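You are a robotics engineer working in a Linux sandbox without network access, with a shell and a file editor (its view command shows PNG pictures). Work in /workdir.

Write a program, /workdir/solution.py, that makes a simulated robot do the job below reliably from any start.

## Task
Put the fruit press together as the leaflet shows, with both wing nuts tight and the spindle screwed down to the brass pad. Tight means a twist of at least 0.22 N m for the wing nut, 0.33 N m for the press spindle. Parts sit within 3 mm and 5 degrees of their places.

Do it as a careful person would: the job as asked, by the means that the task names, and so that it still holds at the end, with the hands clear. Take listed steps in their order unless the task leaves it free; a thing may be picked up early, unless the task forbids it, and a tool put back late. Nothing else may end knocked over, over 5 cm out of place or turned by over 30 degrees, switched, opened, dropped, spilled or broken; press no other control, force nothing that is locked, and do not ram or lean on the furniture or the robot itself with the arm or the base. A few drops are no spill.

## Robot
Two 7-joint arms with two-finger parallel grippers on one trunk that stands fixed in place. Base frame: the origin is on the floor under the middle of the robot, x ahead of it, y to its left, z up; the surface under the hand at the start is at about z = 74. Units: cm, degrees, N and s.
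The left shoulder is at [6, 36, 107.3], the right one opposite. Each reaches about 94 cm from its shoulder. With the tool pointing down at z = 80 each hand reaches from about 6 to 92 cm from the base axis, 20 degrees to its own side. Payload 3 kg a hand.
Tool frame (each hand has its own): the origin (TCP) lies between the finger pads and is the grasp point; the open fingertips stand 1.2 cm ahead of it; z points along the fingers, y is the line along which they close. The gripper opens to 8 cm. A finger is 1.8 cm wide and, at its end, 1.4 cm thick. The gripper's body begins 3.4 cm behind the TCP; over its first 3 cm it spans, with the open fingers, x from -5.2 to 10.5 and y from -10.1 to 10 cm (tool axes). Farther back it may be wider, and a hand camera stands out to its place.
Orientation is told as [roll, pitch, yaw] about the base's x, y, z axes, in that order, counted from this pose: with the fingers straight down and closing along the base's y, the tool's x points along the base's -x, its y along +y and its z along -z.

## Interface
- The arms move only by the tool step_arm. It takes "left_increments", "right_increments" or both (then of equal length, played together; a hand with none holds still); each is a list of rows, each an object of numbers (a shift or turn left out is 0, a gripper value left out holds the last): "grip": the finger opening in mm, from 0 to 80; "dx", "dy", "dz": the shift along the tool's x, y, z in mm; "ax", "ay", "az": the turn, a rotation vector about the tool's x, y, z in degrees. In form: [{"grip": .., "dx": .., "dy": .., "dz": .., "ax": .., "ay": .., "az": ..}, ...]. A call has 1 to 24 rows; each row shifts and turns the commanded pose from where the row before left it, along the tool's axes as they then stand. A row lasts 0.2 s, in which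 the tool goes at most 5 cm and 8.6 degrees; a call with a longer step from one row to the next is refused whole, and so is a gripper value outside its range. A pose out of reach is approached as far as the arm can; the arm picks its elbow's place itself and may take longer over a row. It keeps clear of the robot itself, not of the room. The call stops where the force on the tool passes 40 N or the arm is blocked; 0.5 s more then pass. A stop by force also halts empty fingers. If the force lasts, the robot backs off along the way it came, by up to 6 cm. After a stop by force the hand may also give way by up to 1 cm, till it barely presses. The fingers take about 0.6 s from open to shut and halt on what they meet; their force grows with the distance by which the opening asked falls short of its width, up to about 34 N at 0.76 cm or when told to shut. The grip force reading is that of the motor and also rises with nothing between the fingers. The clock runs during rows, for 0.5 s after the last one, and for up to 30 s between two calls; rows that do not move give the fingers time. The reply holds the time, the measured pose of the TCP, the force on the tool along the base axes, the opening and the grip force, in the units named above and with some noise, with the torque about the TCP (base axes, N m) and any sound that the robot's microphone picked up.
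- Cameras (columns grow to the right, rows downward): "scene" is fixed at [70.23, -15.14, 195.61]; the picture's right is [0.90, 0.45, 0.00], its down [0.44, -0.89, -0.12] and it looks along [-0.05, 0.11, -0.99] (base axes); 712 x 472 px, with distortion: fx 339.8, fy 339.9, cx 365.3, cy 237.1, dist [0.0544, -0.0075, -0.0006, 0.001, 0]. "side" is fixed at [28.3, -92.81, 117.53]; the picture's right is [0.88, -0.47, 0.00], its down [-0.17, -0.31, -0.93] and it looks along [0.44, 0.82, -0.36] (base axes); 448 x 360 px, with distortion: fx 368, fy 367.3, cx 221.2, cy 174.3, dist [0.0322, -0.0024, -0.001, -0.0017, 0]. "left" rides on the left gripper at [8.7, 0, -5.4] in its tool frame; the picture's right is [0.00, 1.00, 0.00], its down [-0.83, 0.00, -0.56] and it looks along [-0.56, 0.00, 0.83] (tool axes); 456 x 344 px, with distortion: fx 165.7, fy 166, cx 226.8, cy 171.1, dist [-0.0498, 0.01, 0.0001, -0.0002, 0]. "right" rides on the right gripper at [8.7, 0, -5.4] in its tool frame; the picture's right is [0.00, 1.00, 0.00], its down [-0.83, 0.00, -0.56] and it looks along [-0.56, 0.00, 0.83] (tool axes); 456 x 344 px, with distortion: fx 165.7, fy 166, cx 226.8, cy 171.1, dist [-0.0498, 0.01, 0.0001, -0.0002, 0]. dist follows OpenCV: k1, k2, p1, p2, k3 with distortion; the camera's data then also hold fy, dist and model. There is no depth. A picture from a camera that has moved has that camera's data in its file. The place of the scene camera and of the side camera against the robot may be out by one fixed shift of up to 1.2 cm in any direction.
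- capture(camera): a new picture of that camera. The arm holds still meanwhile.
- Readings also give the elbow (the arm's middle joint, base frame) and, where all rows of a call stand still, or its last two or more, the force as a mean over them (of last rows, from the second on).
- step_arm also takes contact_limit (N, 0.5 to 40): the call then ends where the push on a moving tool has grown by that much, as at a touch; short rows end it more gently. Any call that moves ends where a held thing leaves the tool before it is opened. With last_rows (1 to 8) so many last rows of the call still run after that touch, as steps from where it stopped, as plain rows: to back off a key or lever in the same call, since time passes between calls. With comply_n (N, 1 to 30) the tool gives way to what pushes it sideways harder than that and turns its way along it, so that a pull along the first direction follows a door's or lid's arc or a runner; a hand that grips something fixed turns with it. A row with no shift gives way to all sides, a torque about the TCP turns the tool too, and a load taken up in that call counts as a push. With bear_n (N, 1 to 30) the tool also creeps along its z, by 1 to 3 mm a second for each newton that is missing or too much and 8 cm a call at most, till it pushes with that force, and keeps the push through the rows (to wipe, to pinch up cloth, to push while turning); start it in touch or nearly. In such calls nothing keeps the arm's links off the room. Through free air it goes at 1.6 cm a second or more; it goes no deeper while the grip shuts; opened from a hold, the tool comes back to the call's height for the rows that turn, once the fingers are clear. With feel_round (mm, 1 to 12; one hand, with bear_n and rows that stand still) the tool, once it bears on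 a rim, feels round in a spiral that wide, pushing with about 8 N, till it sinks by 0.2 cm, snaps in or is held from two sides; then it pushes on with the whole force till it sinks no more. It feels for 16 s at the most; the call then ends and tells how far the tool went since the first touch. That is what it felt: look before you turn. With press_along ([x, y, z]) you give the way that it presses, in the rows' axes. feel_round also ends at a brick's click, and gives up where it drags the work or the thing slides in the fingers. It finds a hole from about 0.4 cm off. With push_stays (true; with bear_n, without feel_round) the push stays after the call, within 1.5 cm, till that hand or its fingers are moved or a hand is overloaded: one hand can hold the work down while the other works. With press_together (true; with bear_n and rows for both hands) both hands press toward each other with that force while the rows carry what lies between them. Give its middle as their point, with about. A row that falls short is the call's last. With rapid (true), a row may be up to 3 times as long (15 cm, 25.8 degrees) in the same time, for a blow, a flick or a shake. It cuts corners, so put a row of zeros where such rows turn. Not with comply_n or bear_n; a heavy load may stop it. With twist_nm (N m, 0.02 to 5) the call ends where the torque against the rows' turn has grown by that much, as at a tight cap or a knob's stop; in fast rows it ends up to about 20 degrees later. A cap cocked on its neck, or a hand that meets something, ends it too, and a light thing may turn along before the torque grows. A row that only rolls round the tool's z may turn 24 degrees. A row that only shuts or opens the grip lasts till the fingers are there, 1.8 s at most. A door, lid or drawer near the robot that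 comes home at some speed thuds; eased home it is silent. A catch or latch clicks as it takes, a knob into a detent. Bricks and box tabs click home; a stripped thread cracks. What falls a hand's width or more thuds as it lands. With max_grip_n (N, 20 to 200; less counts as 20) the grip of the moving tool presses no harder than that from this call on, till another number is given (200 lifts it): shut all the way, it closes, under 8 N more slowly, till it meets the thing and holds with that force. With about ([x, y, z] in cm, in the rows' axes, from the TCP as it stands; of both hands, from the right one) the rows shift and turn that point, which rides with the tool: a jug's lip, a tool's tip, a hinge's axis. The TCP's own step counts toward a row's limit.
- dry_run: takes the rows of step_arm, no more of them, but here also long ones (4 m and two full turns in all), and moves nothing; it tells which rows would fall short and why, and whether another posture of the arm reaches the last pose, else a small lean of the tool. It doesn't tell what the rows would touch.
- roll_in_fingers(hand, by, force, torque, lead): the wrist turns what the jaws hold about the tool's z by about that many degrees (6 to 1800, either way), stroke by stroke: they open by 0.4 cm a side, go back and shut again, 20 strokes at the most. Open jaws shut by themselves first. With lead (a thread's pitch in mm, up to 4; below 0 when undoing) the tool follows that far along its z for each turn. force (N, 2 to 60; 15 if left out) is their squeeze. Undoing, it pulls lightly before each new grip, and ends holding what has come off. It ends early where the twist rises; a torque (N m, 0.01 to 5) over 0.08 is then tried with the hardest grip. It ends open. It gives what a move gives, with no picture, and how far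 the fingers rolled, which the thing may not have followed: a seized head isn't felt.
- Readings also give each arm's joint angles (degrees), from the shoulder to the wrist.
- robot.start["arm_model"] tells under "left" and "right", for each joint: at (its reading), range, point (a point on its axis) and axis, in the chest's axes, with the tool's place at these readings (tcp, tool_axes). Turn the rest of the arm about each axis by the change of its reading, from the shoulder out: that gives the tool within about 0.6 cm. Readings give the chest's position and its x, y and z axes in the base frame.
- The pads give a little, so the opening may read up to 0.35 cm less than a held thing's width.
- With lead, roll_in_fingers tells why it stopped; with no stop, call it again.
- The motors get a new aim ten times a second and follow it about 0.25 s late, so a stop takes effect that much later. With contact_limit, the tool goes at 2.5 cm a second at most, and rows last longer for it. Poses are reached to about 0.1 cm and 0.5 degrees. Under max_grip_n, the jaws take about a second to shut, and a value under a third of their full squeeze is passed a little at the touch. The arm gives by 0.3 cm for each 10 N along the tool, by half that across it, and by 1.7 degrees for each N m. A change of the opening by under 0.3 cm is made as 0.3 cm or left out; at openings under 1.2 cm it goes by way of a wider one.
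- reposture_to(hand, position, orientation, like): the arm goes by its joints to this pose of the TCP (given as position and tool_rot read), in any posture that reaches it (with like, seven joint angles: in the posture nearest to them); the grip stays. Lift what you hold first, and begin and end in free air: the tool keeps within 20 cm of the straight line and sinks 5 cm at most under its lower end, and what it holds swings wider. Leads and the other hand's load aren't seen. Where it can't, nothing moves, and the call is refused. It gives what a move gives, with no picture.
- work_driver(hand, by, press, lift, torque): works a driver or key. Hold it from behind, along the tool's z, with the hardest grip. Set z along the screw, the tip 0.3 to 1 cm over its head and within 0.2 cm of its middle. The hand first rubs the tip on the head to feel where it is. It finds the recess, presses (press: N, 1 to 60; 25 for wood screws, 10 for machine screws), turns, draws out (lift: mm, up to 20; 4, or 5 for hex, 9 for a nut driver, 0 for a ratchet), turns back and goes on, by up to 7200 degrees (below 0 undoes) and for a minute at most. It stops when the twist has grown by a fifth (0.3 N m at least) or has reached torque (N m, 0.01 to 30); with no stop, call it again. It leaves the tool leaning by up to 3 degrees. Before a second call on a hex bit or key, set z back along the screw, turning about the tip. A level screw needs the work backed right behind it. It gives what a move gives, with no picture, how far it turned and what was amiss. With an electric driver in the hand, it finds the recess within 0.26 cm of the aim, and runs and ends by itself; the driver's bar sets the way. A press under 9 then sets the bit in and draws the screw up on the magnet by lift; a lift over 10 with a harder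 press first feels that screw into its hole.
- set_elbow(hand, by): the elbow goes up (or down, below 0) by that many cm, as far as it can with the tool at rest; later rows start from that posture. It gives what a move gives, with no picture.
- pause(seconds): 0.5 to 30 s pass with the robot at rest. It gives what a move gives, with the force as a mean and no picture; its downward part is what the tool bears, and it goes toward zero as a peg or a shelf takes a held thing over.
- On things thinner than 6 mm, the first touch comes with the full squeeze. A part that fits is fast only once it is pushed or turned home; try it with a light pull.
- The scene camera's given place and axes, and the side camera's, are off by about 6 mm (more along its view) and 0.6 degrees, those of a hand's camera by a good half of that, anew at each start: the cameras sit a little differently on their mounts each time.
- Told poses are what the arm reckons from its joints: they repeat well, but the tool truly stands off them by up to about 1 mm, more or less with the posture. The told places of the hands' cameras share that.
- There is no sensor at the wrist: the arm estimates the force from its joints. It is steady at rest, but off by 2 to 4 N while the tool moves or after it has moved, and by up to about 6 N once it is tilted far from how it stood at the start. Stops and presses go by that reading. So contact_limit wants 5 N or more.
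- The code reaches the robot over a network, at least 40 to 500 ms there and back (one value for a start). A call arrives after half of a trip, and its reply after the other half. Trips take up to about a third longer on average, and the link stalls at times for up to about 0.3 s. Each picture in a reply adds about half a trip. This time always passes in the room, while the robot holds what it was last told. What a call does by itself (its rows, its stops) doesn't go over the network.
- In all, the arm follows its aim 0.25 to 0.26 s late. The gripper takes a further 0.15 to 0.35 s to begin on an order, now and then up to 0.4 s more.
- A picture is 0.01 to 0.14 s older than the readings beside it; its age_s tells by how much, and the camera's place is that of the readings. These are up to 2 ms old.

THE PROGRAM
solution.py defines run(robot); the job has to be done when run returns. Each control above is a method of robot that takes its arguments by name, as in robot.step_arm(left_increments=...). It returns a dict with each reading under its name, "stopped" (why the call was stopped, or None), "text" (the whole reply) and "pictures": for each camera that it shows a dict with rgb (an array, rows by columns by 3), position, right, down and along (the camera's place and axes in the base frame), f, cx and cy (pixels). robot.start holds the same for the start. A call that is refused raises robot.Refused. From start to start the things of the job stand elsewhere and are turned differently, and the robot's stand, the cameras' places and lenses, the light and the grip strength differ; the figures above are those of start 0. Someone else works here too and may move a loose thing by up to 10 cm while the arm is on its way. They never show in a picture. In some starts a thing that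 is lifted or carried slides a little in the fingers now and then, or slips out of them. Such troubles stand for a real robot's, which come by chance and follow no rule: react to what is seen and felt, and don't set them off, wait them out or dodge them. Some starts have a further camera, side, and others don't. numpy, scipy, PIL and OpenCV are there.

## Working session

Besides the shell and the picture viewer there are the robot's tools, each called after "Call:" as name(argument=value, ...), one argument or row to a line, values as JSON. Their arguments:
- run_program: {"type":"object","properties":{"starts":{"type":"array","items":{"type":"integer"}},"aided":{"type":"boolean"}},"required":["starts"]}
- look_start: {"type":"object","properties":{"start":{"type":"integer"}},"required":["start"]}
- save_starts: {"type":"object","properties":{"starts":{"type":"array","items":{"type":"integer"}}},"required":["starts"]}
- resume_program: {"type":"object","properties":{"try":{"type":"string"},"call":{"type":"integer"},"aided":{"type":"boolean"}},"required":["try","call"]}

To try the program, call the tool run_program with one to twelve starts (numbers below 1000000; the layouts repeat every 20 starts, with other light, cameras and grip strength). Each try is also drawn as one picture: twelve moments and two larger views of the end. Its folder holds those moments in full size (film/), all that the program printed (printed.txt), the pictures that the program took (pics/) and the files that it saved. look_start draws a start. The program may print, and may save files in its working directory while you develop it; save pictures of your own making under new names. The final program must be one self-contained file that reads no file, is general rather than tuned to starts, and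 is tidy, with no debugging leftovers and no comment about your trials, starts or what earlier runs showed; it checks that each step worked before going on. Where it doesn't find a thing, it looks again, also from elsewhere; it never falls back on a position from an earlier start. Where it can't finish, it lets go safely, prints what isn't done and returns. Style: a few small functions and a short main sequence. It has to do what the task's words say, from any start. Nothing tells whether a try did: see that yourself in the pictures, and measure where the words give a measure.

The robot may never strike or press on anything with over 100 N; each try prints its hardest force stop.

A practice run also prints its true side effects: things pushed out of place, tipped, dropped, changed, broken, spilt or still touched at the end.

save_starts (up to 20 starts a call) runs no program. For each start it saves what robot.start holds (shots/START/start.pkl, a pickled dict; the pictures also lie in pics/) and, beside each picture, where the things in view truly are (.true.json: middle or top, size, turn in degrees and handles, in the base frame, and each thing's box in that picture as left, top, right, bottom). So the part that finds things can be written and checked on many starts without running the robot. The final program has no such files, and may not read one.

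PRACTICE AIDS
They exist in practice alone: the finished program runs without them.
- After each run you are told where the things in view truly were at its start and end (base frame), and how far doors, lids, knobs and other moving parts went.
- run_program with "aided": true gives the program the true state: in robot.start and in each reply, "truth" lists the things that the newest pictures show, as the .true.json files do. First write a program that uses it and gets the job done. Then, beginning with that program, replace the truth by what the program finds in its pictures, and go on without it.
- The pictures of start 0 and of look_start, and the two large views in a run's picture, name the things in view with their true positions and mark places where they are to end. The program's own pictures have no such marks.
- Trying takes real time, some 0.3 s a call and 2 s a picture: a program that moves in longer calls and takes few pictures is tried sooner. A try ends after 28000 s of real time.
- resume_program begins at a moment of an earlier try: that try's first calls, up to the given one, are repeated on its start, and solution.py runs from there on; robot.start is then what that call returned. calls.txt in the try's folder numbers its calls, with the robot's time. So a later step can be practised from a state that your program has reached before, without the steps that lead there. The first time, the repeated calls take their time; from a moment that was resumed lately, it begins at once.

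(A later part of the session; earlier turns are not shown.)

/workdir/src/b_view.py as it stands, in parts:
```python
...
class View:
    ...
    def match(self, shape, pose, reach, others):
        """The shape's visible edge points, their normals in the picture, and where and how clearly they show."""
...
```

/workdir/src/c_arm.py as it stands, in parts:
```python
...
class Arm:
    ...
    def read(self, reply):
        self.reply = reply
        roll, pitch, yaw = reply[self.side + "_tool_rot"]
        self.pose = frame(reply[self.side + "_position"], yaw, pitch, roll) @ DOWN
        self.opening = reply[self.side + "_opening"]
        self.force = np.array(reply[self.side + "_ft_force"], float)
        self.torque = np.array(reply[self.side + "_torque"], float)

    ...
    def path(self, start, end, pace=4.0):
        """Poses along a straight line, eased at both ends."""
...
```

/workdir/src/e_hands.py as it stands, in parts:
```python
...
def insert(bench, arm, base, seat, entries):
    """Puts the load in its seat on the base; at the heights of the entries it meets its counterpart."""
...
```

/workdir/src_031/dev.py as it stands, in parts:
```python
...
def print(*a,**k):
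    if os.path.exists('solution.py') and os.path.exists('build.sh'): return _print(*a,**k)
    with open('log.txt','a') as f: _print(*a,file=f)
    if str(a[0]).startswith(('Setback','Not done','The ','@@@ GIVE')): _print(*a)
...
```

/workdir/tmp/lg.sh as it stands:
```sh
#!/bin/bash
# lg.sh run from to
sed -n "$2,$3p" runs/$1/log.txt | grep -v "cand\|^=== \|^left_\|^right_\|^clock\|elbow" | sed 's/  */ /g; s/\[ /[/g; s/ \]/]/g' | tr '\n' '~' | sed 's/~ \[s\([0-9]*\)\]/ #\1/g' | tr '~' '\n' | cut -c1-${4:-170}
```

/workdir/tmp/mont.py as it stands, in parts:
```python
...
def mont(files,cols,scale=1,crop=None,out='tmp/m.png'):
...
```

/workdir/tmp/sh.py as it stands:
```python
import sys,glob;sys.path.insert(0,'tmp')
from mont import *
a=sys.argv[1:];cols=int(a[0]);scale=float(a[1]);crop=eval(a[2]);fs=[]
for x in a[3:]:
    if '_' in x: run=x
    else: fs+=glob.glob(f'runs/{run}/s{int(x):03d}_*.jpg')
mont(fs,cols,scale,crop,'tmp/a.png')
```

View /workdir/tmp/a.png

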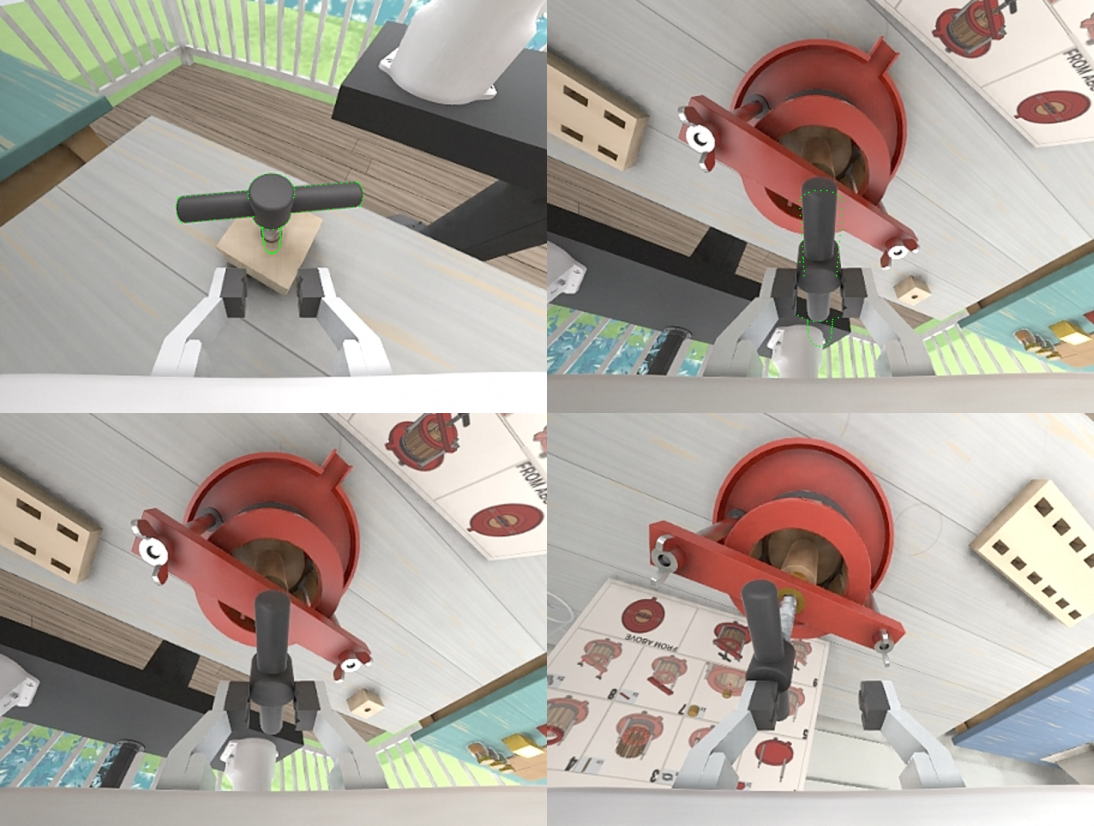

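```bash
cd /workdir && ls runs/032_start14/pics | head -24; grep -n "spot spindle" runs/032_start14/log.txt runs/032_start15/log.txt | head -20; cat tmp/mont.py; nproc
```

```text
000_left.json
000_left.png
000_right.json
000_right.png
000_scene.json
000_scene.png
000_side.json
000_side.png
006_right.json
006_right.png
009_right.json
009_right.png
013_right.json
013_right.png
016_right.json
016_right.png
023_left.json
023_left.png
026_left.json
026_left.png
030_left.json
030_left.png
037_right.json
037_right.png
runs/032_start14/log.txt:11:spot spindle [ 72.67 -69.67  74.     0.     0.    90.  ] 0.66
runs/032_start14/log.txt:490:spot spindle [ 67.67 -61.67  74.     0.     0.   -90.  ] 0.6
runs/032_start14/log.txt:491:spot spindle [ 63.67 -61.33  74.     0.     0.   -90.  ] 0.65
runs/032_start14/log.txt:492:spot spindle [ 33.   -69.67  74.     0.     0.    90.  ] 0.65
runs/032_start14/log.txt:494:spot spindle [ 24.33 -55.67  74.     0.     0.   -45.  ] 0.73
runs/032_start14/log.txt:498:spot spindle [  42.  -39.   74.    0.    0. -160.] 0.76
runs/032_start14/log.txt:500:spot spindle [ 33.   -69.67  74.     0.     0.    90.  ] 0.65
runs/032_start14/log.txt:502:spot spindle [ 24.33 -56.    74.     0.     0.   -45.  ] 0.72
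runs/032_start14/log.txt:506:spot spindle [  42.    -38.67   74.      0.      0.   -155.  ] 0.71
runs/032_start14/log.txt:507:spot spindle [ 77.   -69.67  74.     0.     0.    90.  ] 0.67
runs/032_start14/log.txt:508:spot spindle [ 69.   -69.67  74.     0.     0.    90.  ] 0.55
runs/032_start14/log.txt:509:spot spindle [ 68.33 -69.67  74.     0.     0.    90.  ] 0.7
runs/032_start14/log.txt:510:spot spindle [ 65.67 -62.    74.     0.     0.   -90.  ] 0.65
runs/032_start14/log.txt:712:spot spindle [ 62.67 -64.25  74.     0.     0.   -90.  ] 0.59
runs/032_start14/log.txt:713:spot spindle [ 61.   -63.92  74.     0.     0.   -90.  ] 0.61
runs/032_start14/log.txt:716:spot spindle [ 33.   -69.33  74.     0.     0.    90.  ] 0.64
runs/032_start14/log.txt:717:spot spindle [ 24.33 -55.67  74.     0.     0.   -45.  ] 0.71
runs/032_start14/log.txt:720:spot spindle [  42.  -39.   74.    0.    0. -160.] 0.75
runs/032_start14/log.txt:721:spot spindle [ 68.33 -69.67  74.     0.     0.    90.  ] 0.65
runs/032_start14/log.txt:722:spot spindle [ 65.67 -62.    74.     0.     0.   -90.  ] 0.66
import cv2,sys,numpy as np
def mont(files,cols,scale=1,crop=None,out='tmp/m.png'):
    ims=[]
    for f in files:
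        im=cv2.imread(f) if isinstance(f,str) else f
        if crop: im=im[crop[1]:crop[3],crop[0]:crop[2]]
        if scale!=1: im=cv2.resize(im,None,fx=scale,fy=scale,interpolation=cv2.INTER_CUBIC if scale>1 else cv2.INTER_AREA)
        ims.append(im)
    h=max(i.shape[0] for i in ims); w=max(i.shape[1] for i in ims)
    rows=(len(ims)+cols-1)//cols
    M=np.zeros((rows*h,cols*w,3),np.uint8)
    for k,im in enumerate(ims):
        M[k//cols*h:k//cols*h+im.shape[0],k%cols*w:k%cols*w+im.shape[1]]=im
    cv2.imwrite(out,M)
2
```

```bash
cd /workdir && python3 -c "
import sys;sys.path.insert(0,'tmp')
from mont import *
mont([f'runs/032_start{s}/pics/{n}_right.png' for s in (14,15) for n in ('006','009')],2,1.2,None,'tmp/a.png')"; ls runs/032_start15/pics | head -16 | tail -8; ls shots | tr '\n' ' '
```

```text
006_right.json
006_right.png
009_right.json
009_right.png
013_right.json
013_right.png
016_right.json
016_right.png
0 1 10 11 12 13 14 15 16 17 18 19 2 3 4 5 6 7 8 9 
```

View /workdir/tmp/a.png

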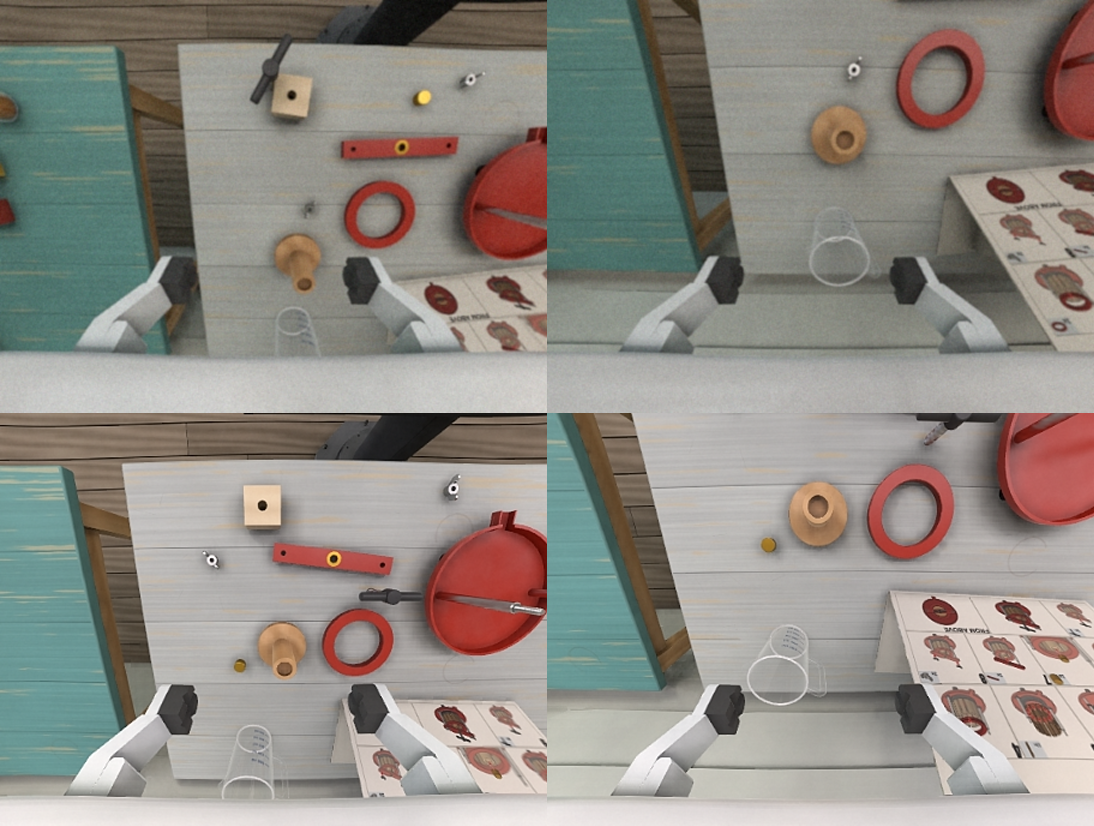

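```bash
cd /workdir && grep -n "Setback" runs/032_start13/log.txt | cut -c1-140; grep -n "Setback" runs/032_start15/log.txt | cut -c1-140;  grep -n "Setback" runs/032_start14/log.txt | cut -c1-140; cat tmp/inj.py tmp/cfg.py
```

```text
144:Setback with the staves: the stave has slipped out of the fingers.
309:Setback with the staves: the stave has slipped out of the fingers.
358:Setback with the staves: the stave is not where it was.
406:Setback with the staves: the stave is not where it was.
457:Setback with the staves: the stave is not where it was.
511:Setback with the staves: the stave is not where it was.
577:Setback with the staves: the stave has slipped out of the fingers.
688:Setback with the hoop: the hoop has slipped out of the fingers.
325:Setback with the ram: the ring is not where it was.
404:Setback with the ram: the ring is not where it was.
425:Setback: the right hand did not arrive (out of reach).
504:Setback with the ram: the ring is not where it was.
535:Setback with the ram: the ring is not where it was.
562:Setback with the ram: the ring is not where it was.
602:Setback with the ram: the ring is not where it was.
641:Setback with the ram: the pan is not to be seen in its place.
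675:Setback with the ram: the pan is not to be seen in its place.
511:Setback with the spindle: the spindle is not to be seen in its place.
733:Setback with the spindle: the spindle is not to be seen in its place.
778:Setback with picking up the spindle: the right hand did not arrive (out of reach).
801:Setback with picking up the spindle: the right hand did not arrive (out of reach).
824:Setback with picking up the spindle: the right hand did not arrive (out of reach).
847:Setback with picking up the spindle: the right hand did not arrive (out of reach).
870:Setback with picking up the spindle: the right hand did not arrive (out of reach).
893:Setback with picking up the spindle: the right hand did not arrive (out of reach).
916:Setback with picking up the spindle: the right hand did not arrive (out of reach).
939:Setback with picking up the spindle: the right hand did not arrive (out of reach).

# ---- drop injection (development only)
INJ=dict(t=None,n=0,rng=None,done=set(),count=0)
_take,_send,_retrieve,_steps=take,Arm.send,retrieve,steps
def take(bench,arm,thing,grasp):
    askew=thing.askew;_take(bench,arm,thing,grasp)
    if INJ['rng'] is None: INJ['rng']=np.random.default_rng(int(abs(bench.pan.pose[0,3])*1e4)+SEED)
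    INJ['t']=None
    if not askew and id(thing) not in INJ['done']:
        INJ['done'].add(id(thing))
        if INJ['rng'].random()<CHANCE.get(thing.name,0): INJ['t']=arm.reply['clock']+INJ['rng'].uniform(*WHEN)
def send(self,rows,**o):
    if self.load and INJ['t'] is not None and not o:
        k=max(0,int((INJ['t']-self.reply['clock']-.5)/.2))
        if k<len(rows):
            rows=[dict(r) for r in rows[:k+4]];rows[k]['grip']=self.opening*10+7;INJ['t']=None;INJ['count']+=1
            print('@@@ INJECT',self.load.name,'at',six(self.aim)[:3]);_send(self,rows);_send(self,[{},{}]);return _send(self,[{'grip':0.0}])
    return _send(self,rows,**o)
Arm.send=send
def retrieve(bench,thing):
    try:
        _retrieve(bench,thing)
        if thing in bench.staves and not thing.sure and not thing.askew: raise NoWay('not found')
    except NoWay as e:
        print('@@@ GIVE UP',thing.name,e)
        if thing not in bench.staves: INJ['count']=99;raise
        thing.askew=False;bench.staves.remove(thing)
def steps(bench):
    if max(a.reply['clock'] for a in bench.arms)>LIMIT or INJ['count']>=99: return
    for s in _steps(bench):
        if s[0]==UNTIL: return
        yield s

SEED,CHANCE,WHEN,LIMIT,UNTIL=0,dict(stave=0.8,ring=0.0),(1.0,9.0),620,'the hoop'
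```

```bash
cd /workdir && tmp/lg.sh 032_start13 300 420 200; ls runs/032_start13 | grep lost
```

```text
 [s038]
##### seat_stave
choose stave 1.83 [55.32 35.56 84.28 0. 7. -97.19] [72.61 2.24 87.08 0. 7. -12.53]
 sight rack [0.03 -0.02 -0. 0. 0. -0.03] 0.83
 sight stave [0.01 -0.01 0. 0. 0. 0.13] 1.0
 shut t=679.2 [55.37 35.6 84.26 0. 7. -96.9] F [0.3 2.9 0.5] T [-0.31 0. 0.09] open 0.92 26.8 
 STOP t=680.8 [55.36 35.64 86.73 0. 7. -96.9] F [-1. 2.9 -1.6] T [-0.24 -0.07 0.08] open 0.0 18.8 stopped in row 6 (left hand): the held thing left the tool; 
Setback with the staves: the stave has slipped out of the fingers. #039
##### retrieve
 search 2 1.07 [55.66 36.07 79.62 3.77 0.32 79.74] #040
 search 3 1.1 [55.67 36.08 79.6 3.57 0.05 81.21] #041
##### seat_stave
spot pan [70.74 -3.18 74. 0. 0. 0.] 0.65
 sight pan [0.01 0. -0.11 0. 0. -0.31] 0.74
spot rack [51.92 29.38 74. 0. 0. 80.] 0.94
 sight rack [0.3 0.39 0.05 0. 0. 2.82] 0.85
choose stave 1.84 [55.35 35.62 84.29 0. 7. -97.18] [72.69 2.16 87.04 0. 7. -12.85]
 sight rack [-0.03 0.03 -0.01 0. 0. -0.07] 0.78
 sight stave [-0.04 -0.18 0. 0. 0. 0.25] 0.24 #042
Setback with the staves: the stave is not where it was. #043
##### retrieve
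 search 4 1.07 [55.66 36.08 79.61 3.51 0.08 80.] #044
 search 5 1.11 [55.67 36.07 79.62 3.44 -0.02 80.66] #045
##### seat_stave
spot pan [70.46 -3.25 74. 0. 0. 0.] 0.66
 sight pan [-0. 0. -0.11 0. 0. -0.03] 0.74
spot rack [51.89 29.38 74. 0. 0. 80.] 0.95
 sight rack [0.31 0.37 0.04 0. 0. 2.79] 0.86
choose stave 1.84 [55.35 35.63 84.29 0. 7. -97.21] [72.7 2.15 87.04 0. 7. -12.88]
 sight rack [-0.02 -0.01 -0.01 0. 0. -0.03] 0.8
 sight stave [-0.01 -0.13 0. 0. 0. 0.51] 0.24 #046
Setback with the staves: the stave is not where it was. #047
##### retrieve
s042_lost.jpg
s046_lost.jpg
s050_lost.jpg
s054_lost.jpg
```

```bash
cd /workdir && tmp/lg.sh 032_start13 500 580 200; python3 tmp/sh.py 2 1.0 "(256,100,656,500)" 032_start13 41 42 50 54
```

```text
spot pan [70.46 -3.26 74. 0. 0. 0.] 0.66
 sight pan [0.01 -0.01 -0.1 0. 0. -0.01] 0.73
spot rack [51.91 29.37 74. 0. 0. 80.] 0.95
 sight rack [0.3 0.4 0.06 0. 0. 2.78] 0.86
choose stave 1.84 [55.34 35.61 84.3 0. 7. -97.22] [72.7 2.15 87.04 0. 7. -12.91]
 sight rack [-0.03 0.01 -0.03 0. 0. -0.02] 0.81
 sight stave [-0.04 -0.14 0. 0. 0. 0.19] 0.24 #054
Setback with the staves: the stave is not where it was. #055
##### retrieve
 search 10 1.06 [55.68 36.06 79.59 3.44 0.17 80.03] #056
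 search 11 1.11 [55.68 36.08 79.58 3.41 -0.13 80.35] #057
##### seat_stave
spot pan [70.46 -3.26 74. 0. 0. 0.] 0.66
 sight pan [0.01 -0.01 -0.1 0. 0. 0.04] 0.74
spot rack [51.89 29.38 74. 0. 0. 80.] 0.95
 sight rack [0.3 0.39 0.07 0. 0. 2.78] 0.86
choose stave 1.84 [55.33 35.62 84.31 0. 7. -97.22] [72.71 2.16 87.05 0. 7. -12.87]
 sight rack [-0.02 -0.02 -0.05 0. 0. -0.04] 0.8
 sight stave [-0.06 -0.37 0. 0. 0. -0.72] 0.6
 shut t=1121.0 [55.72 35.44 84.27 -0.3 7. -97.8] F [0.9 2.4 -0.3] T [-0.17 0.36 0.23] open 0.96 27.2 
 held [-0.03 -0.04 -0.01 0.24 0.01 0.02] 0.69
 sight ring [0.06 0.03 -0.02 0. 0. 0.15] 0.69 #058
 held [0.01 -0.02 0.01 0.18 -0.04 0.02] 0.75
 sight ring [-0.01 0.02 0.02 0. 0. -0.1] 0.72 #059
 miss [-0.04 0.12 0.11 0.42 0.03 0.06]
 STOP t=1137.0 [72.75 2.24 87.04 0.2 6.9 -12.5] F [0.2 1.9 0.7] T [-0.24 0.09 0.07] open 0.92 27.2 stopped in row 6 (left hand): the force on the tool changed 
 lowered, -0.03 left t=1137.0 [72.75 2.24 87.04 0.2 6.9 -12.5] F [0.2 1.9 0.7] T [-0.24 0.09 0.07] open 0.92 27.2 stopped in row 6 (left hand): the force on the tool changed 
 stands [-0.05 -0.03 -0.07 0.05 0.47 0.2] 0.97 #060
##### seat_stave
choose stave 1.12 [49.47 36.94 84.37 0. -26. -97.26] [68.96 2.22 87.17 0. -26. 17.17]
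 sight rack [-0.03 -0.03 -0.01 0. 0. -0.22] 0.91
 sight stave [0.01 -0.03 -0.01 0. 0. -0.04] 1.0
 shut t=1154.4 [49.53 36.94 84.37 -0.2 -26.1 -97.3] F [-0.7 -0.3 -1.5] T [-0.07 0.18 -0.05] open 0.92 27.4 
 STOP t=1156.5 [49.61 36.95 87.9 -0.2 -26. -97.3] F [-0.5 -0.3 -0.5] T [0.05 0.22 -0.2] open 0.0 19.4 stopped in row 8 (left hand): the held thing left the tool; 
Setback with the staves: the stave has slipped out of the fingers. #061
##### retrieve
```

View /workdir/tmp/a.png

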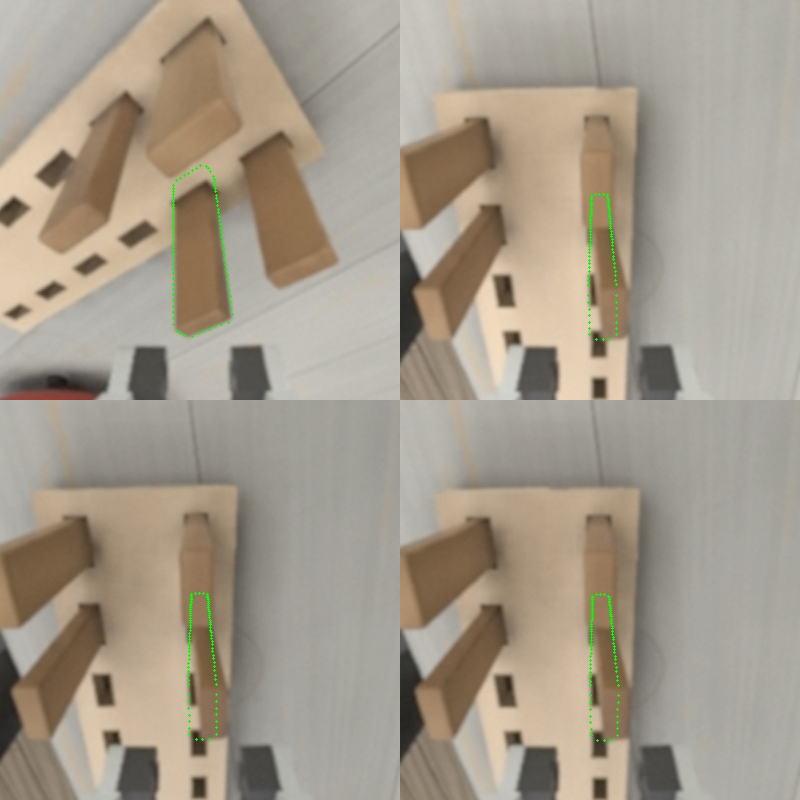

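```bash
cd /workdir && sed -n 734,802p runs/032_start14/log.txt | grep -v cand | cut -c1-330 | head -60; echo ------; sed -n 404,426p runs/032_start15/log.txt | cut -c1-400; ls tmp | tr '\n' ' '
```

```text
    [s087]
##### retrieve
=== state at 1542.5
  elbow -51.3 -48.8 [-1.6, -48.2, -43.6]
  elbow -48.3 -43.7 [-1.6, -48.3, -43.7]
  elbow -33.5 -74.3 [8.2, -14.1, -49.3]
  elbow -14.2 -49.4 [-27.5, -9.6, -13.7]
  elbow -26.7 -36.7 [-30.7, -24.7, -27.7]
  search 11 0.5 [  17.21  -44.19   75.3    70.18  -80.46 -159.56]
    [s088]
  elbow -24.7 -27.8 [-48.0, -22.6, -8.1]
clock: 1571.9
left_position: [34.06, 45.98, 105.09]
left_tool_rot: [0.2, 0.1, 0.0]
left_ft_force: [0.1, 1.3, -0.4]
left_torque: [0.01, -0.09, 0.05]
left_opening: 2.2
left_finger_force: 0.1
left_joint angles: [-161.8, 55.4, 145.3, 160.4, -29.7, 72.2, 6.7]
left_elbow: [-13.6, 47.4, 130.8]
right_position: [22.65, -57.21, 90.15]
right_tool_rot: [-1.3, 3.4, 93.5]
right_ft_force: [0.1, 0.7, 0.4]
right_torque: [-0.16, 0.11, -0.08]
right_opening: 8.01
right_finger_force: 0.1
right_joint angles: [-106.4, -87.4, 80.7, 174.0, 82.5, 85.3, -194.1]
right_elbow: [22.7, -8.11, 110.1]
right hand out of reach,  [16.14  0.3  -4.29 -1.1  -6.3  20.35]
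Setback with picking up the spindle: the right hand did not arrive (out of reach).
    [s089]
##### retrieve
=== state at 1574.3
  elbow -82.3 70.8 [-101.2, -73.2, 66.8]
clock: 1577.8
left_position: [34.06, 45.98, 105.09]
left_tool_rot: [0.2, 0.1, 0.0]
left_ft_force: [-1.2, 1.9, 0.0]
left_torque: [0.05, -0.13, 0.07]
left_opening: 2.2
left_finger_force: 0.1
left_joint angles: [-161.8, 55.4, 145.3, 160.4, -29.7, 72.2, 6.7]
left_elbow: [-13.6, 47.4, 130.8]
right_position: [22.47, -57.2, 93.42]
right_tool_rot: [-2.0, 2.2, 69.2]
right_ft_force: [-0.5, 1.0, 0.5]
right_torque: [-0.12, 0.08, 0.06]
right_opening: 8.01
right_finger_force: 0.0
right_joint angles: [-109.4, -93.1, 73.5, 172.3, 75.7, 92.7, -171.0]
right_elbow: [23.99, -8.69, 107.92]
right joints allow a tur [ -18.9     6.61    0.57    3.55   -2.48 -165.28]
Setback with picking up the spindle: the right hand did not arrive (out of reach).
    [s090]
------
Setback with the ram: the ring is not where it was.
    [s063]
  STOP t=776.8 [48.95 -4.99 97.58  0.8  73.1  46.  ] F [ 4.9 -0.3  0.3] T [ 0.35 -0.02 -0.36] open 3.7 35.6 stopped in row 10 (right hand): the force on the tool change 
clock: 779.2
left_position: [34.13, 46.0, 104.94]
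left_tool_rot: [-0.1, -0.2, -0.3]
left_ft_force: [-3.6, 0.2, -0.6]
left_torque: [-0.16, -0.35, -0.17]
left_opening: 2.23
left_finger_force: 0.1
left_joint angles: [-162.4, 55.1, 145.4, 160.6, -29.3, 71.4, 5.8]
left_elbow: [-13.59, 47.08, 131.0]
right_position: [50.16, -3.68, 98.18]
right_tool_rot: [0.9, 73.0, 46.0]
right_ft_force: [3.7, 0.1, 1.3]
right_torque: [0.13, 0.06, -0.27]
right_opening: 5.7
right_finger_force: 0.2
right_joint angles: [36.5, 68.8, 9.5, 31.5, -16.5, 152.8, -8.0]
right_elbow: [31.21, -15.62, 111.21]
right hand out of reach [ 0.06  0.07  2.62 -0.1  -0.1  -0.  ]
Setback: the right hand did not arrive (out of reach).
##### retrieve
FR.pkl a.png b.png c.png c1.py cfg.py d1.py d2.py d3.py e1.py e2.py e3.py e4.py e5.py ed.py efit.py flake.py geo.py heL.pkl heR.pkl held.py ih.py ih2.py ihD.pkl inj.py k1.py k2.py l1.py layouts.pkl lg.sh lib0.py m1.py m10.py m11.py m11b.py m12.py m13.py m2.py m20.py m21.py m22.py m23.py m24.py m3.py m4.py m5.py m6.py m7.py m8.py m9.py mf.py mont.py n1.py o.png o.txt o1.txt o2.txt p1.py pan.pkl r1.py rackG.pkl sh.py sl.py st.py st5.py sv.py t0.py t1.py t10.py t11.py t12.py t2.py t20.py t21.py t3.py t4.py t5.py t6.py t7.py t8.py t9.py v1.py when.py x1.py x2.py x3.py x4.py 
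```

```bash
cd /workdir && grep -n "elbow \|#####" runs/032_start14/log.txt | cut -c1-80 | head -70 | awk '{printf "%s | ", $0} NR%3==0{print ""}'; grep -l "reposture" tmp/*.py runs/*/calls.txt 2>/dev/null | head; cat tmp/t10.py; cat tmp/sv.py; ls runs
```

```text
1:##### survey | 3:  elbow -49.4 -21.3 [-2.3, -48.1, -16.6] | 16:##### calibrate | 
21:##### calibrate | 23:  elbow -50.7 24.9 [-32.1, -47.4, 11.9] | 26:  elbow 25.2 -23.9 [-2.8, 23.1, -6.9] | 
27:  elbow 27.1 31.9 [-34.7, 25.0, 23.5] | 29:##### seat_ring | 31:  elbow 25.0 23.5 [-11.3, 22.7, 1.4] | 
34:  elbow 30.9 20.3 [27.4, 30.8, 20.3] | 35:  elbow 30.8 20.3 [27.4, 30.8, 20.3] | 64:##### seat_stave | 
83:##### seat_stave | 100:##### seat_stave | 103:  elbow 33.2 46.2 [3.4, 27.0, 28.3] | 
104:  elbow -21.7 23.5 [-3.5, -21.6, 23.5] | 119:##### seat_stave | 122:  elbow 37.3 26.9 [14.6, 35.5, 16.8] | 
137:##### seat_stave | 140:  elbow 28.2 -32.7 [51.1, 26.2, -24.3] | 155:##### seat_stave | 
158:  elbow 19.8 44.6 [3.7, 16.6, 32.0] | 173:##### seat_stave | 176:  elbow 27.7 -21.5 [46.2, 27.7, -21.5] | 
177:  elbow -30.5 -40.6 [5.7, -25.2, -16.2] | 192:##### seat_stave | 209:##### seat_stave | 
226:##### seat_stave | 229:  elbow 12.2 28.0 [8.7, 12.2, 28.0] | 248:##### seat_stave | 
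251:  elbow -35.7 103.3 [-80.5, -12.8, 111.5] | 252:  elbow 65.4 104.8 [-158.7, 26.5, 133.5] | 267:##### seat_stave | 
270:  elbow 52.8 113.3 [-163.0, 39.4, 126.5] | 306:##### seat_hoop | 308:  elbow 70.0 131.6 [-163.6, 54.5, 146.7] | 
309:  elbow 43.2 30.6 [10.3, 38.5, 5.7] | 329:##### seat_ram | 331:  elbow 34.3 22.0 [32.1, 32.3, 5.8] | 
374:##### seat_pad | 393:##### seat_bar | 417:##### fasten_nut | 
454:##### fasten_nut | 485:##### stand_spindle | 487:  elbow 33.9 20.3 [30.9, 33.9, 20.3] | 
493:  elbow 15.3 -25.5 [-26.8, 15.2, -25.6] | 497:  elbow 25.8 -25.2 [-48.5, 23.5, -2.8] | 499:  elbow 36.4 26.6 [12.0, 34.4, 10.6] | 
501:  elbow 15.7 -24.6 [-27.6, 15.6, -24.6] | 505:  elbow 25.5 -24.6 [-27.3, 25.5, -24.6] | 513:##### retrieve | 
515:  elbow 25.8 -28.3 [-8.7, 23.7, -13.4] | 655:  elbow 29.4 -27.4 [-25.0, 27.6, -16.9] | 708:##### stand_spindle | 
729:  elbow 14.8 -20.3 [-31.7, 14.7, -20.3] | 735:##### retrieve | 737:  elbow -51.3 -48.8 [-1.6, -48.2, -43.6] | 
738:  elbow -48.3 -43.7 [-1.6, -48.3, -43.7] | 739:  elbow -33.5 -74.3 [8.2, -14.1, -49.3] | 740:  elbow -14.2 -49.4 [-27.5, -9.6, -13.7] | 
741:  elbow -26.7 -36.7 [-30.7, -24.7, -27.7] | 759:  elbow -24.7 -27.8 [-48.0, -22.6, -8.1] | 780:##### retrieve | 
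782:  elbow -82.3 70.8 [-101.2, -73.2, 66.8] | 803:##### retrieve | 805:  elbow -87.0 64.4 [-92.1, -64.0, 50.6] | 
826:##### retrieve | 828:  elbow -92.4 56.7 [-91.5, -77.1, 47.9] | 849:##### retrieve | 
851:  elbow -92.5 49.3 [-83.3, -77.4, 37.9] | tmp/x3.py
tmp/x4.py
runs/030_start5/calls.txt
from t8 import *
import t8,re
print=sl._print
lay={}
for r in sorted(glob.glob('runs/*_start*')):
    fs=sorted(glob.glob(r+'/state_*.txt'))
    if int(r[5:8])>=24 and len(fs)>3:
        S=state(fs[1])
        if len(S['things'])==24 and S['things'][1][0] is None and S['things'][0][1] is not None: lay[int(r.split('start')[1])%20]=[None if l is None else np.array(l) for b,l in S['things']]
def d(h): return '[%s]'%','.join('%.0f'%v for v in six(h@DOWN)[[0,1,4,5]])
def take(b,a,t,g): L.append('%s:%s'%(t.name,a.side[0])+d(g.on(t.pose)));a.load,a.held=t,inv(g.pose);t.loosen();t.local=None
def insert(b,a,base,seat,e): t=a.load;t.attach(base,seat,e[0]);a.load=None;L[-1]+='>'+d(t.pose@inv(a.held))
def set_down(b,a,p): t=a.load;t.lay(p);a.load=None;L[-1]+='>ASIDE'+d(p@inv(a.held))
def fasten(b,a,top,*k): t=a.load;t.attach(b.bar,up(top,-1),0);a.load=None;L[-1]+='>%.1f'%a.stretch(t.pose@inv(a.held))
sl.take,sl.insert,sl.set_down,sl.fasten=take,insert,set_down,fasten;sl.sight_rods=lambda *a:None
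Bench.travel=Bench.sight=lambda *a,**k:None;Arm.look=lambda s:None
for s in map(int,sys.argv[1:]) if len(sys.argv)>1 else sorted(lay):
    B,n=bench(s);t=time.time();L=[]
    for th,p in list(zip(B.things[:12],lay[s]))[1:]:
        if th is not B.rack and p is not None: th.lay(p)
    B.top=cv2.convexHull(np.vstack([carry(t.pose,t.shape.skin)[:,:2] for t in B.things[:9]]).astype(np.float32))
    for a in B.arms:a.calibrated=True
    try:
        for _ in range(20):
            name,step,*args=next(steps(B),(None,None))
            if not step:break
            if name=='the staves':
                for a,b in zip(B.staves,SOCKETS):a.attach(B.ring,b,1.6)
            else: step(B,*args)
    except NoWay as e: L.append('NOWAY '+str(e))
    print(s,' '.join(L),'%.0fs'%(time.time()-t))
def run(robot):
    B=Bench(robot);out=[]
    ov=B.overview
    def rec(arm,spots):
        V=ov(arm,spots);out.extend(V);return V
    B.overview=rec
    try: B.survey()
    finally:
        cv2.imwrite('sv.png',np.vstack([np.hstack([overlay(v,B.others(),scale=1,crop=False) for v in out[k:k+4]]) for k in (0,4)]))
        pickle.dump(([(v.arm.side,v.hand,8.0,dict(rgb=v.rgb.astype(np.uint8),position=v.told[:3,3],right=v.told[:3,0],down=v.told[:3,1],along=v.told[:3,2],f=v.focal[0],fy=v.focal[1],cx=v.centre[0],cy=v.centre[1],dist=v.dist)) for v in out],robot.start['pictures']['scene']),open('survey.pkl','wb'))
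    print(six(B.pan.pose),six(B.rack.pose))
    B.calibrate(B.left,B.ring);B.calibrate(B.right,B.bar)
002_start16
003_start16
004_start16
005_start16
006_start16
007_start16
008_start0
008_start1
008_start10
008_start11
008_start2
008_start3
008_start4
008_start5
008_start6
008_start7
008_start8
008_start9
009_start18
009_start3
010_start16
011_start16
012_start16
013_start16
014_start16
015_start16
016_start16
017_start16
018_start16
019_start16
020_start16
021_start16
022_start16
023_start16
024_start0
024_start1
024_start2
024_start3
025_start0
025_start1
025_start2
025_start3
026_start3
027_start1
027_start21
027_start24
027_start25
027_start27
027_start28
027_start30
027_start31
028_start0
028_start3
028_start4
028_start5
029_start5
030_start5
031_start40
031_start47
031_start49
031_start51
032_start12
032_start13
032_start14
032_start15
```

```bash
cd /workdir && cat tmp/x4.py; grep -n "reposture\|STOP\|joint\|refus" runs/030_start5/log.txt | cut -c1-220 | head -30; tmp/lg.sh 032_start14 246 308 150 | grep -v "sight\|held\|miss"; ls runs/*/survey.pkl; cat tmp/t8.py | head -30
```

```text
def run(robot):
    A=Arm(robot,'left');R=Arm(robot,'right');out=open('log.txt','w')
    def P(t,A=A):
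        r=A.reply;print(t,'t=%.1f'%r['clock'],six(A.pose@DOWN).round(0),np.round(r[A.side+'_joint angles']),np.round(r[A.side+'_elbow']),[k for k in r if 'reach' in k],file=out,flush=True)
    def go(p,t='go',A=A): A.move(p,pace=4.5);P(t,A)
    def elbow(by):
        try: A.read(robot.set_elbow(hand='left',by=by));P('elbow%+d'%by)
        except robot.Refused as e: print('refused',e,file=out)
    def repost(like,p=None):
        p=A.aim if p is None else p
        try:
            A.read(robot.reposture_to(hand='left',position=p[:3,3].tolist(),orientation=six(p@DOWN)[3:].tolist(),**({'like':list(map(float,like))} if like is not None else {})));A.aim=A.pose.copy();P('repost')
        except robot.Refused as e: print('refused',e,file=out)
    go(tool((34,-46,105)),'park R',R)
    P('start')
    for p in [(34,46,105,0),(50,25,102,-90),(60,10,102,-90),(69,-6,102,-104),(50,25,102,-90),(40,30,102,-90),(69,-6,102,-104),(34,46,105,0),(72,42,105,0),(34,46,105,0)]: go(tool(p[:3],p[3]))
    for k in range(2):
        for p in [(60,25,100,54,0),(67,29,100,-26,30),(69,35,100,-136,0),(63,30,97,-156,10),(63,31,97,-51,-10),(66,31,97,34,20),(34,46,105,0,0),(64,30,100,-124,0),(69,-6,102,-104,0)]: go(tool(p[:3],*p[3:]))
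    go(tool((34,46,105)),'park');go(tool((55,30,104),-90))
    elbow(20);go(tool((69,-6,102),-104));go(tool((34,46,105)),'park');elbow(20);go(tool((69,-6,102),-104))
    go(tool((34,46,105)),'park');go(tool((64,30,104),-90))
    q=A.reply['left_joint angles'];repost([5,20,0,100,0,60,q[6]]);go(tool((69,-6,102),-104));go(tool((40,30,102),-90));go(tool((69,-6,102),-104))
    go(tool((34,46,105)),'park');q=A.reply['left_joint angles'];repost([-20,-40,0,150,0,60,-20]);go(tool((69,-6,102),-104))
 stands [-0.03 0.01 -0.01 0.03 -0.06 0.05] 0.96 #036
##### seat_stave
choose stave 0.09 [40.06 49.04 84.19 0. 0. -91.68] [48.64 7.14 87.05 0. 0. -100.28]
 shut t=539.6 [40.06 48.97 84.23 0.1 0. -90.8] F [-0.1 0.2 0.9] T [-0.06 -0.1 -0.19] open 0.91 42.9 
 STOP t=555.2 [48.61 7.04 87.04 0.3 -0.1 -100.2] F [-0.4 0.6 1.4] T [-0.07 -0.05 0.03] open 0.91 42.9 stopped in row 6 (left hand): the force on the t
 lowered, 0.00 left t=555.2 [48.61 7.04 87.04 0.3 -0.1 -100.2] F [-0.4 0.6 1.4] T [-0.07 -0.05 0.03] open 0.91 42.9 stopped in row 6 (left hand): the 
 stands [-0.07 0.06 -0.21 0.19 -0.7 0.13] 0.85 #039
##### seat_stave
choose stave 0.87 [33.97 49.22 84.24 0. -7. -91.65] [49.94 9.97 87.05 0. -7. 49.69]
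 shut t=572.5 [34.06 49.2 84.28 0. -7.1 -91.2] F [-0.9 1.1 2.] T [-0.12 -0.06 0.03] open 0.91 43.2 
 STOP t=587.8 [49.95 9.89 88.74 -0. -7.1 49.2] F [-1.3 -1.1 1.1] T [-0.07 -0.04 -0.2] open 0.91 42.8 stopped in row 4 (left hand): the force on the to
 lowered, 1.64 left t=587.8 [49.95 9.89 88.74 -0. -7.1 49.2] F [-1.3 -1.1 1.1] T [-0.07 -0.04 -0.2] open 0.91 42.8 stopped in row 4 (left hand): the f
 slid? [0.14 0.01 0.21 -0.17 1. 0.07] 1.0 False
 STOP t=592.5 [49.99 9.93 88.72 -0.2 -6.9 48.9] F [-1.7 -1.4 0.4] T [0.01 -0.02 -0.01] open 0.91 43.2 stopped in row 4 (left hand): the force on the t
 lowered, 1.62 left t=592.5 [49.99 9.93 88.72 -0.2 -6.9 48.9] F [-1.7 -1.4 0.4] T [0.01 -0.02 -0.01] open 0.91 43.2 stopped in row 4 (left hand): the 
 slid? [-0.11 0. 0.41 -0.4 -1.4 0.05] 1.0 False
 STOP t=597.1 [50.16 10.15 89.03 -0.4 -7.4 49.1] F [-2.1 -0.8 0.5] T [0.15 -0.28 0.] open 0.91 44.2 stopped in row 3 (left hand): the force on the too
 lowered, 1.94 left t=597.1 [50.16 10.15 89.03 -0.4 -7.4 49.1] F [-2.1 -0.8 0.5] T [0.15 -0.28 0.] open 0.91 44.2 stopped in row 3 (left hand): the fo
 slid? [0.12 -0.02 0.2 -0.2 0.83 0.04] 1.0 False
 STOP t=603.4 [49.94 9.88 87.43 -0.6 -7.2 49.1] F [-0.8 2.9 1.4] T [-0.28 0.12 -0.12] open 0.91 43.1 stopped in row 5 (left hand): the force on the to
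 lowered, 0.33 left t=603.4 [49.94 9.88 87.43 -0.6 -7.2 49.1] F [-0.8 2.9 1.4] T [-0.28 0.12 -0.12] open 0.91 43.1 stopped in row 5 (left hand): the f
 stands [-0.01 -0.11 -0.06 -0.48 -0.3 -0.49] 1.0 #045
##### seat_hoop
runs/008_start0/survey.pkl
runs/008_start1/survey.pkl
runs/008_start10/survey.pkl
runs/008_start11/survey.pkl
runs/008_start2/survey.pkl
runs/008_start3/survey.pkl
runs/008_start4/survey.pkl
runs/008_start5/survey.pkl
runs/008_start6/survey.pkl
runs/008_start7/survey.pkl
runs/008_start8/survey.pkl
runs/008_start9/survey.pkl
runs/009_start18/survey.pkl
runs/009_start3/survey.pkl
from sl import *
import sl,warnings,time,json;warnings.simplefilter("ignore");Bench.call=lambda s,a:None;Bench.find=lambda s,t:None
sl.print=lambda *a,**k:None
LOG=[]
def take(b,a,t,g): a.load,a.held=t,inv(g.pose);t.loosen();t.local=None;LOG.append([a.side[0],g])
def insert(b,a,base,seat,e):
    t=a.load;t.attach(base,seat,e[0]);a.load=None;h=t.pose@LOG[-1][1].pose
    LOG[-1]='%s%s%+d/%.0f'%(LOG[-1][0],'*' if abs(LOG[-1][1].pose[0,3])>.1 else '',round(Rotation.from_matrix((LOG[-1][1].pose@DOWN)[:3,:3]).as_euler('xyz',degrees=True)[1]),a.stretch(up(h,11)))
sl.take,sl.insert=take,insert
def bench(s,dx=0,dyaw=0):
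    d=json.load(open(f'shots/{s}/pics/000_scene.true.json'))['things'];B=Bench(FakeRobot(s))
    p=[t for t in d if t['name']=='press pan'][0];y=p['yaw']
    B.pan.put(frame((p['centre'][0]+dx,p['centre'][1],74),y)@shift(y=1.08)@frame(yaw=dyaw))
    st=[t for t in d if 'stave' in t['name']];c=np.mean([t['centre'] for t in st],0)
    B.rack.put(frame((c[0],c[1],74),st[0]['yaw']));B.ring.attach(B.pan,shift(z=FLOOR),14)
    for a,b in zip(B.staves,SLOTS):a.attach(B.rack,b,2.)
    return B,len(st)
if __name__=='__main__':
  for s in map(int,sys.argv[1:]):
    B,n=bench(s);LOG.clear();t=time.time()
    try:
        for _ in range(14):
            rest=[x for x in sorted(B.staves,key=lambda x:x.pose[1,3]) if x.base is not B.ring]
            if rest: seat_stave(B,rest[0])
    except NoWay as e: LOG.append('NOWAY')
    _print(s,n,six(B.pan.pose)[[0,1,5]],' '.join(map(str,LOG)),'%.0fs'%(time.time()-t))
```

```bash
cd /workdir && ls runs/030_start5; cat runs/030_start5/log.txt | sed 's/  */ /g' | cut -c1-160 | tail -22; grep -n reposture runs/030_start5/calls.txt | cut -c1-250; grep -h "elbow" runs/03[12]_*/log.txt | awk '{gsub(/[\[\],]/,""); if ($1=="elbow" && ($4>70||$4<-70)) print}' | wc -l; for r in runs/03[12]_*; do echo $r $(grep -h "^  elbow" $r/log.txt | awk '{gsub(/[\[\],]/,""); if ($4>70||$4<-70) printf "%d ", $4}'); done
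```

```text
calls.txt
film
film.png
log.txt
pics
printed.txt
solution.py
go t=77.6 [ 63. 30. 97. -0. 10. -156.] [ 15. 8. -8. 127. -7. 37. -144.] [ 18. 34. 138.] []
go t=81.9 [ 63. 31. 97. 0. -10. -51.] [ 16. 8. -13. 126. 14. 40. -58.] [ 19. 34. 137.] []
go t=85.7 [66. 31. 97. 0. 20. 34.] [ 21. 26. -23. 97. 21. 77. 24.] [ 27. 32. 132.] []
go t=88.6 [ 34. 46. 105. 0. -0. -0.] [ 10. -52. -28. 162. -24. 68. 1.] [-14. 43. 132.] []
go t=92.7 [ 64. 30. 100. 0. 0. -124.] [ 52. 15. -49. 116. 14. 55. -128.] [ 19. 29. 136.] []
go t=95.6 [ 69. -6. 102. 0. 0. -104.] [ 55. 48. -36. 61. 27. 78. -81.] [ 26. 16. 123.] []
park t=99.4 [ 34. 46. 105. -0. -0. -0.] [ 27. -62. -42. 160. -37. 77. 13.] [-14. 52. 128.] []
go t=102.7 [ 55. 30. 104. 0. 0. -90.] [ 90. -34. -75. 129. -37. 66. -56.] [ 14. 52. 135.] []
elbow+20 t=104.3 [ 55. 30. 104. 0. 0. -90.] [ 69. -15. -60. 131. -15. 57. -72.] [ 11. 42. 139.] ['left hand out of reach, approached as far as the arm can']
go t=107.2 [ 69. -6. 102. 0. 0. -104.] [ 56. 49. -38. 61. 28. 79. -82.] [ 26. 16. 123.] []
park t=111.1 [ 34. 46. 105. -0. -0. -0.] [ 27. -62. -42. 160. -38. 77. 14.] [-14. 53. 127.] []
elbow+20 t=113.3 [ 34. 46. 105. 0. -0. -0.] [-18. -46. -2. 162. -1. 64. -19.] [-10. 31. 135.] ['left hand out of reach, approached as far as the arm can']
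go t=117.2 [ 69. -6. 102. 0. 0. -104.] [ 22. 45. 20. 61. -14. 76. -65.] [ 31. 23. 124.] []
park t=121.3 [ 34. 46. 105. -0. -0. -0.] [-18. -46. -2. 162. -1. 64. -19.] [-11. 31. 135.] []
go t=124.5 [ 64. 30. 104. 0. 0. -90.] [ 5. 8. 1. 114. -0. 59. -84.] [ 18. 35. 138.] []
repost t=125.7 [ 64. 30. 104. 0. 0. -90.] [ 5. 8. 1. 114. -0. 59. -84.] [ 18. 35. 138.] []
go t=128.5 [ 69. -6. 102. -0. 0. -104.] [ 27. 44. 12. 61. -8. 76. -66.] [ 30. 22. 124.] []
go t=132.5 [ 40. 30. 102. -0. -0. -90.] [ 10. -33. -0. 158. -0. 55. -80.] [ -4. 38. 138.] []
go t=136.5 [ 69. -6. 102. 0. -0. -104.] [ 27. 44. 11. 61. -8. 75. -67.] [ 30. 22. 124.] []
park t=140.4 [ 34. 46. 105. -0. -0. 0.] [-10. -47. -9. 162. -7. 65. -13.] [-12. 34. 135.] []
repost t=142.8 [ 34. 46. 105. -0. 0. 0.] [-30. -47. 10. 162. 8. 65. -26.] [ -9. 26. 135.] []
go t=146.6 [ 69. -6. 102. -0. 0. -104.] [ 15. 48. 33. 61. -24. 78. -60.] [ 32. 24. 123.] []
39:39 125.7 s reposture_to
44:44 142.8 s reposture_to
110
runs/031_start40
runs/031_start47 -112 -160 -123 -161 -104 -159 -82 -82 -89 -109 -94 -107 -136 -136 -101 -163 -161 -131 -137 -137 -137 -105 -134 -134 -136 -136 -155 -159 -147 -147 -136 -136 -135 -135 -154 -159 -146 -146 -136 -136 -155 -160 -147 -147 -132 -132 -136 -136 -136 -136 -119 -135 -135 -135 -135 -154 -159 -147 -147 -131 -131 -136 -136
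runs/031_start49
runs/031_start51 -123 -161 -150 -141 -141 -145 -145 -148 -155 -146 -141 -151 -151 -156 -156 -162 -162
runs/032_start12 104 -116 -126 -148 -124 -161
runs/032_start13 -147 -98 -132 -162 -162 -143 -143 -130 -163 -162
runs/032_start14 -80 -158 -163 -163 -101 -92 -91 -83
runs/032_start15 -79 -151 -115 -157 -91 -162
```

```bash
cd /workdir && cat tmp/when.py; for r in runs/02[4-7]_* runs/03[12]_*; do f=$r/log.txt; [ -f $f ] || f=$r/printed.txt; python3 - $f <<'E'
import sys,re
L=open(sys.argv[1]).read().split('\n');last=None;n=0;out=[]
for i,l in enumerate(L):
    m=re.match(r'\s+shut t=([\d.]+) \[\s*([-\d.]+)\s+([-\d.]+)\s+([-\d.]+)',l)
    if m: last=list(map(float,m.groups()));n+=1
    if 'has slipped' in l and last:
        for k in range(i-1,i-4,-1):
            m=re.match(r'\s+STOP t=([\d.]+) \[\s*([-\d.]+)\s+([-\d.]+)\s+([-\d.]+)',L[k])
            if m:
                v=list(map(float,m.groups()));out.append('%s#%d +%.1fs %.0fcm up%.0f'%(l.split('the ')[-2].split()[0],n,v[0]-last[0],((v[1]-last[1])**2+(v[2]-last[2])**2)**.5,v[3]-last[3]));break
print(sys.argv[1][5:-8],n,out)
E
done
```

```text
import sys,re,glob
run=sys.argv[1]
calls=open(f'runs/{run}/calls.txt').read().split('\n')
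names=re.findall(r'##### (\w+)\n=== state at ([\d.]+)',open(f'runs/{run}/log.txt').read())
for n,t in names:
    c=[l.split()[0] for l in calls if re.search(r'(?<![\d.])'+re.escape(t)+r'(?![\d])',l)]
    print(n,'state_%05.0f'%(float(t)*10),c)
024_start0/pri 0 []
024_start1/pri 4 []
024_start2/pri 15 []
024_start3/pri 0 []
025_start0/pri 3 []
025_start1/pri 2 ['ring#2 +3.6s 0cm up19']
025_start2/pri 21 []
025_start3/pri 1 []
026_start3/pri 0 []
027_start1/pri 0 []
027_start21/pri 0 []
027_start24/pri 0 []
027_start25/pri 0 []
027_start27/pri 0 []
027_start28/pri 0 []
027_start30/pri 0 []
027_start31/pri 0 []
031_start40 28 []
031_start47 20 ['nut#19 +3.6s 0cm up10']
031_start49 24 []
031_start51 20 []
032_start12 23 ['stave#11 +1.9s 0cm up3']
032_start13 27 ['stave#6 +2.0s 0cm up3', 'stave#13 +1.6s 0cm up2', 'stave#15 +2.1s 0cm up4', 'hoop#19 +1.7s 0cm up2']
032_start14 19 []
032_start15 21 []
```

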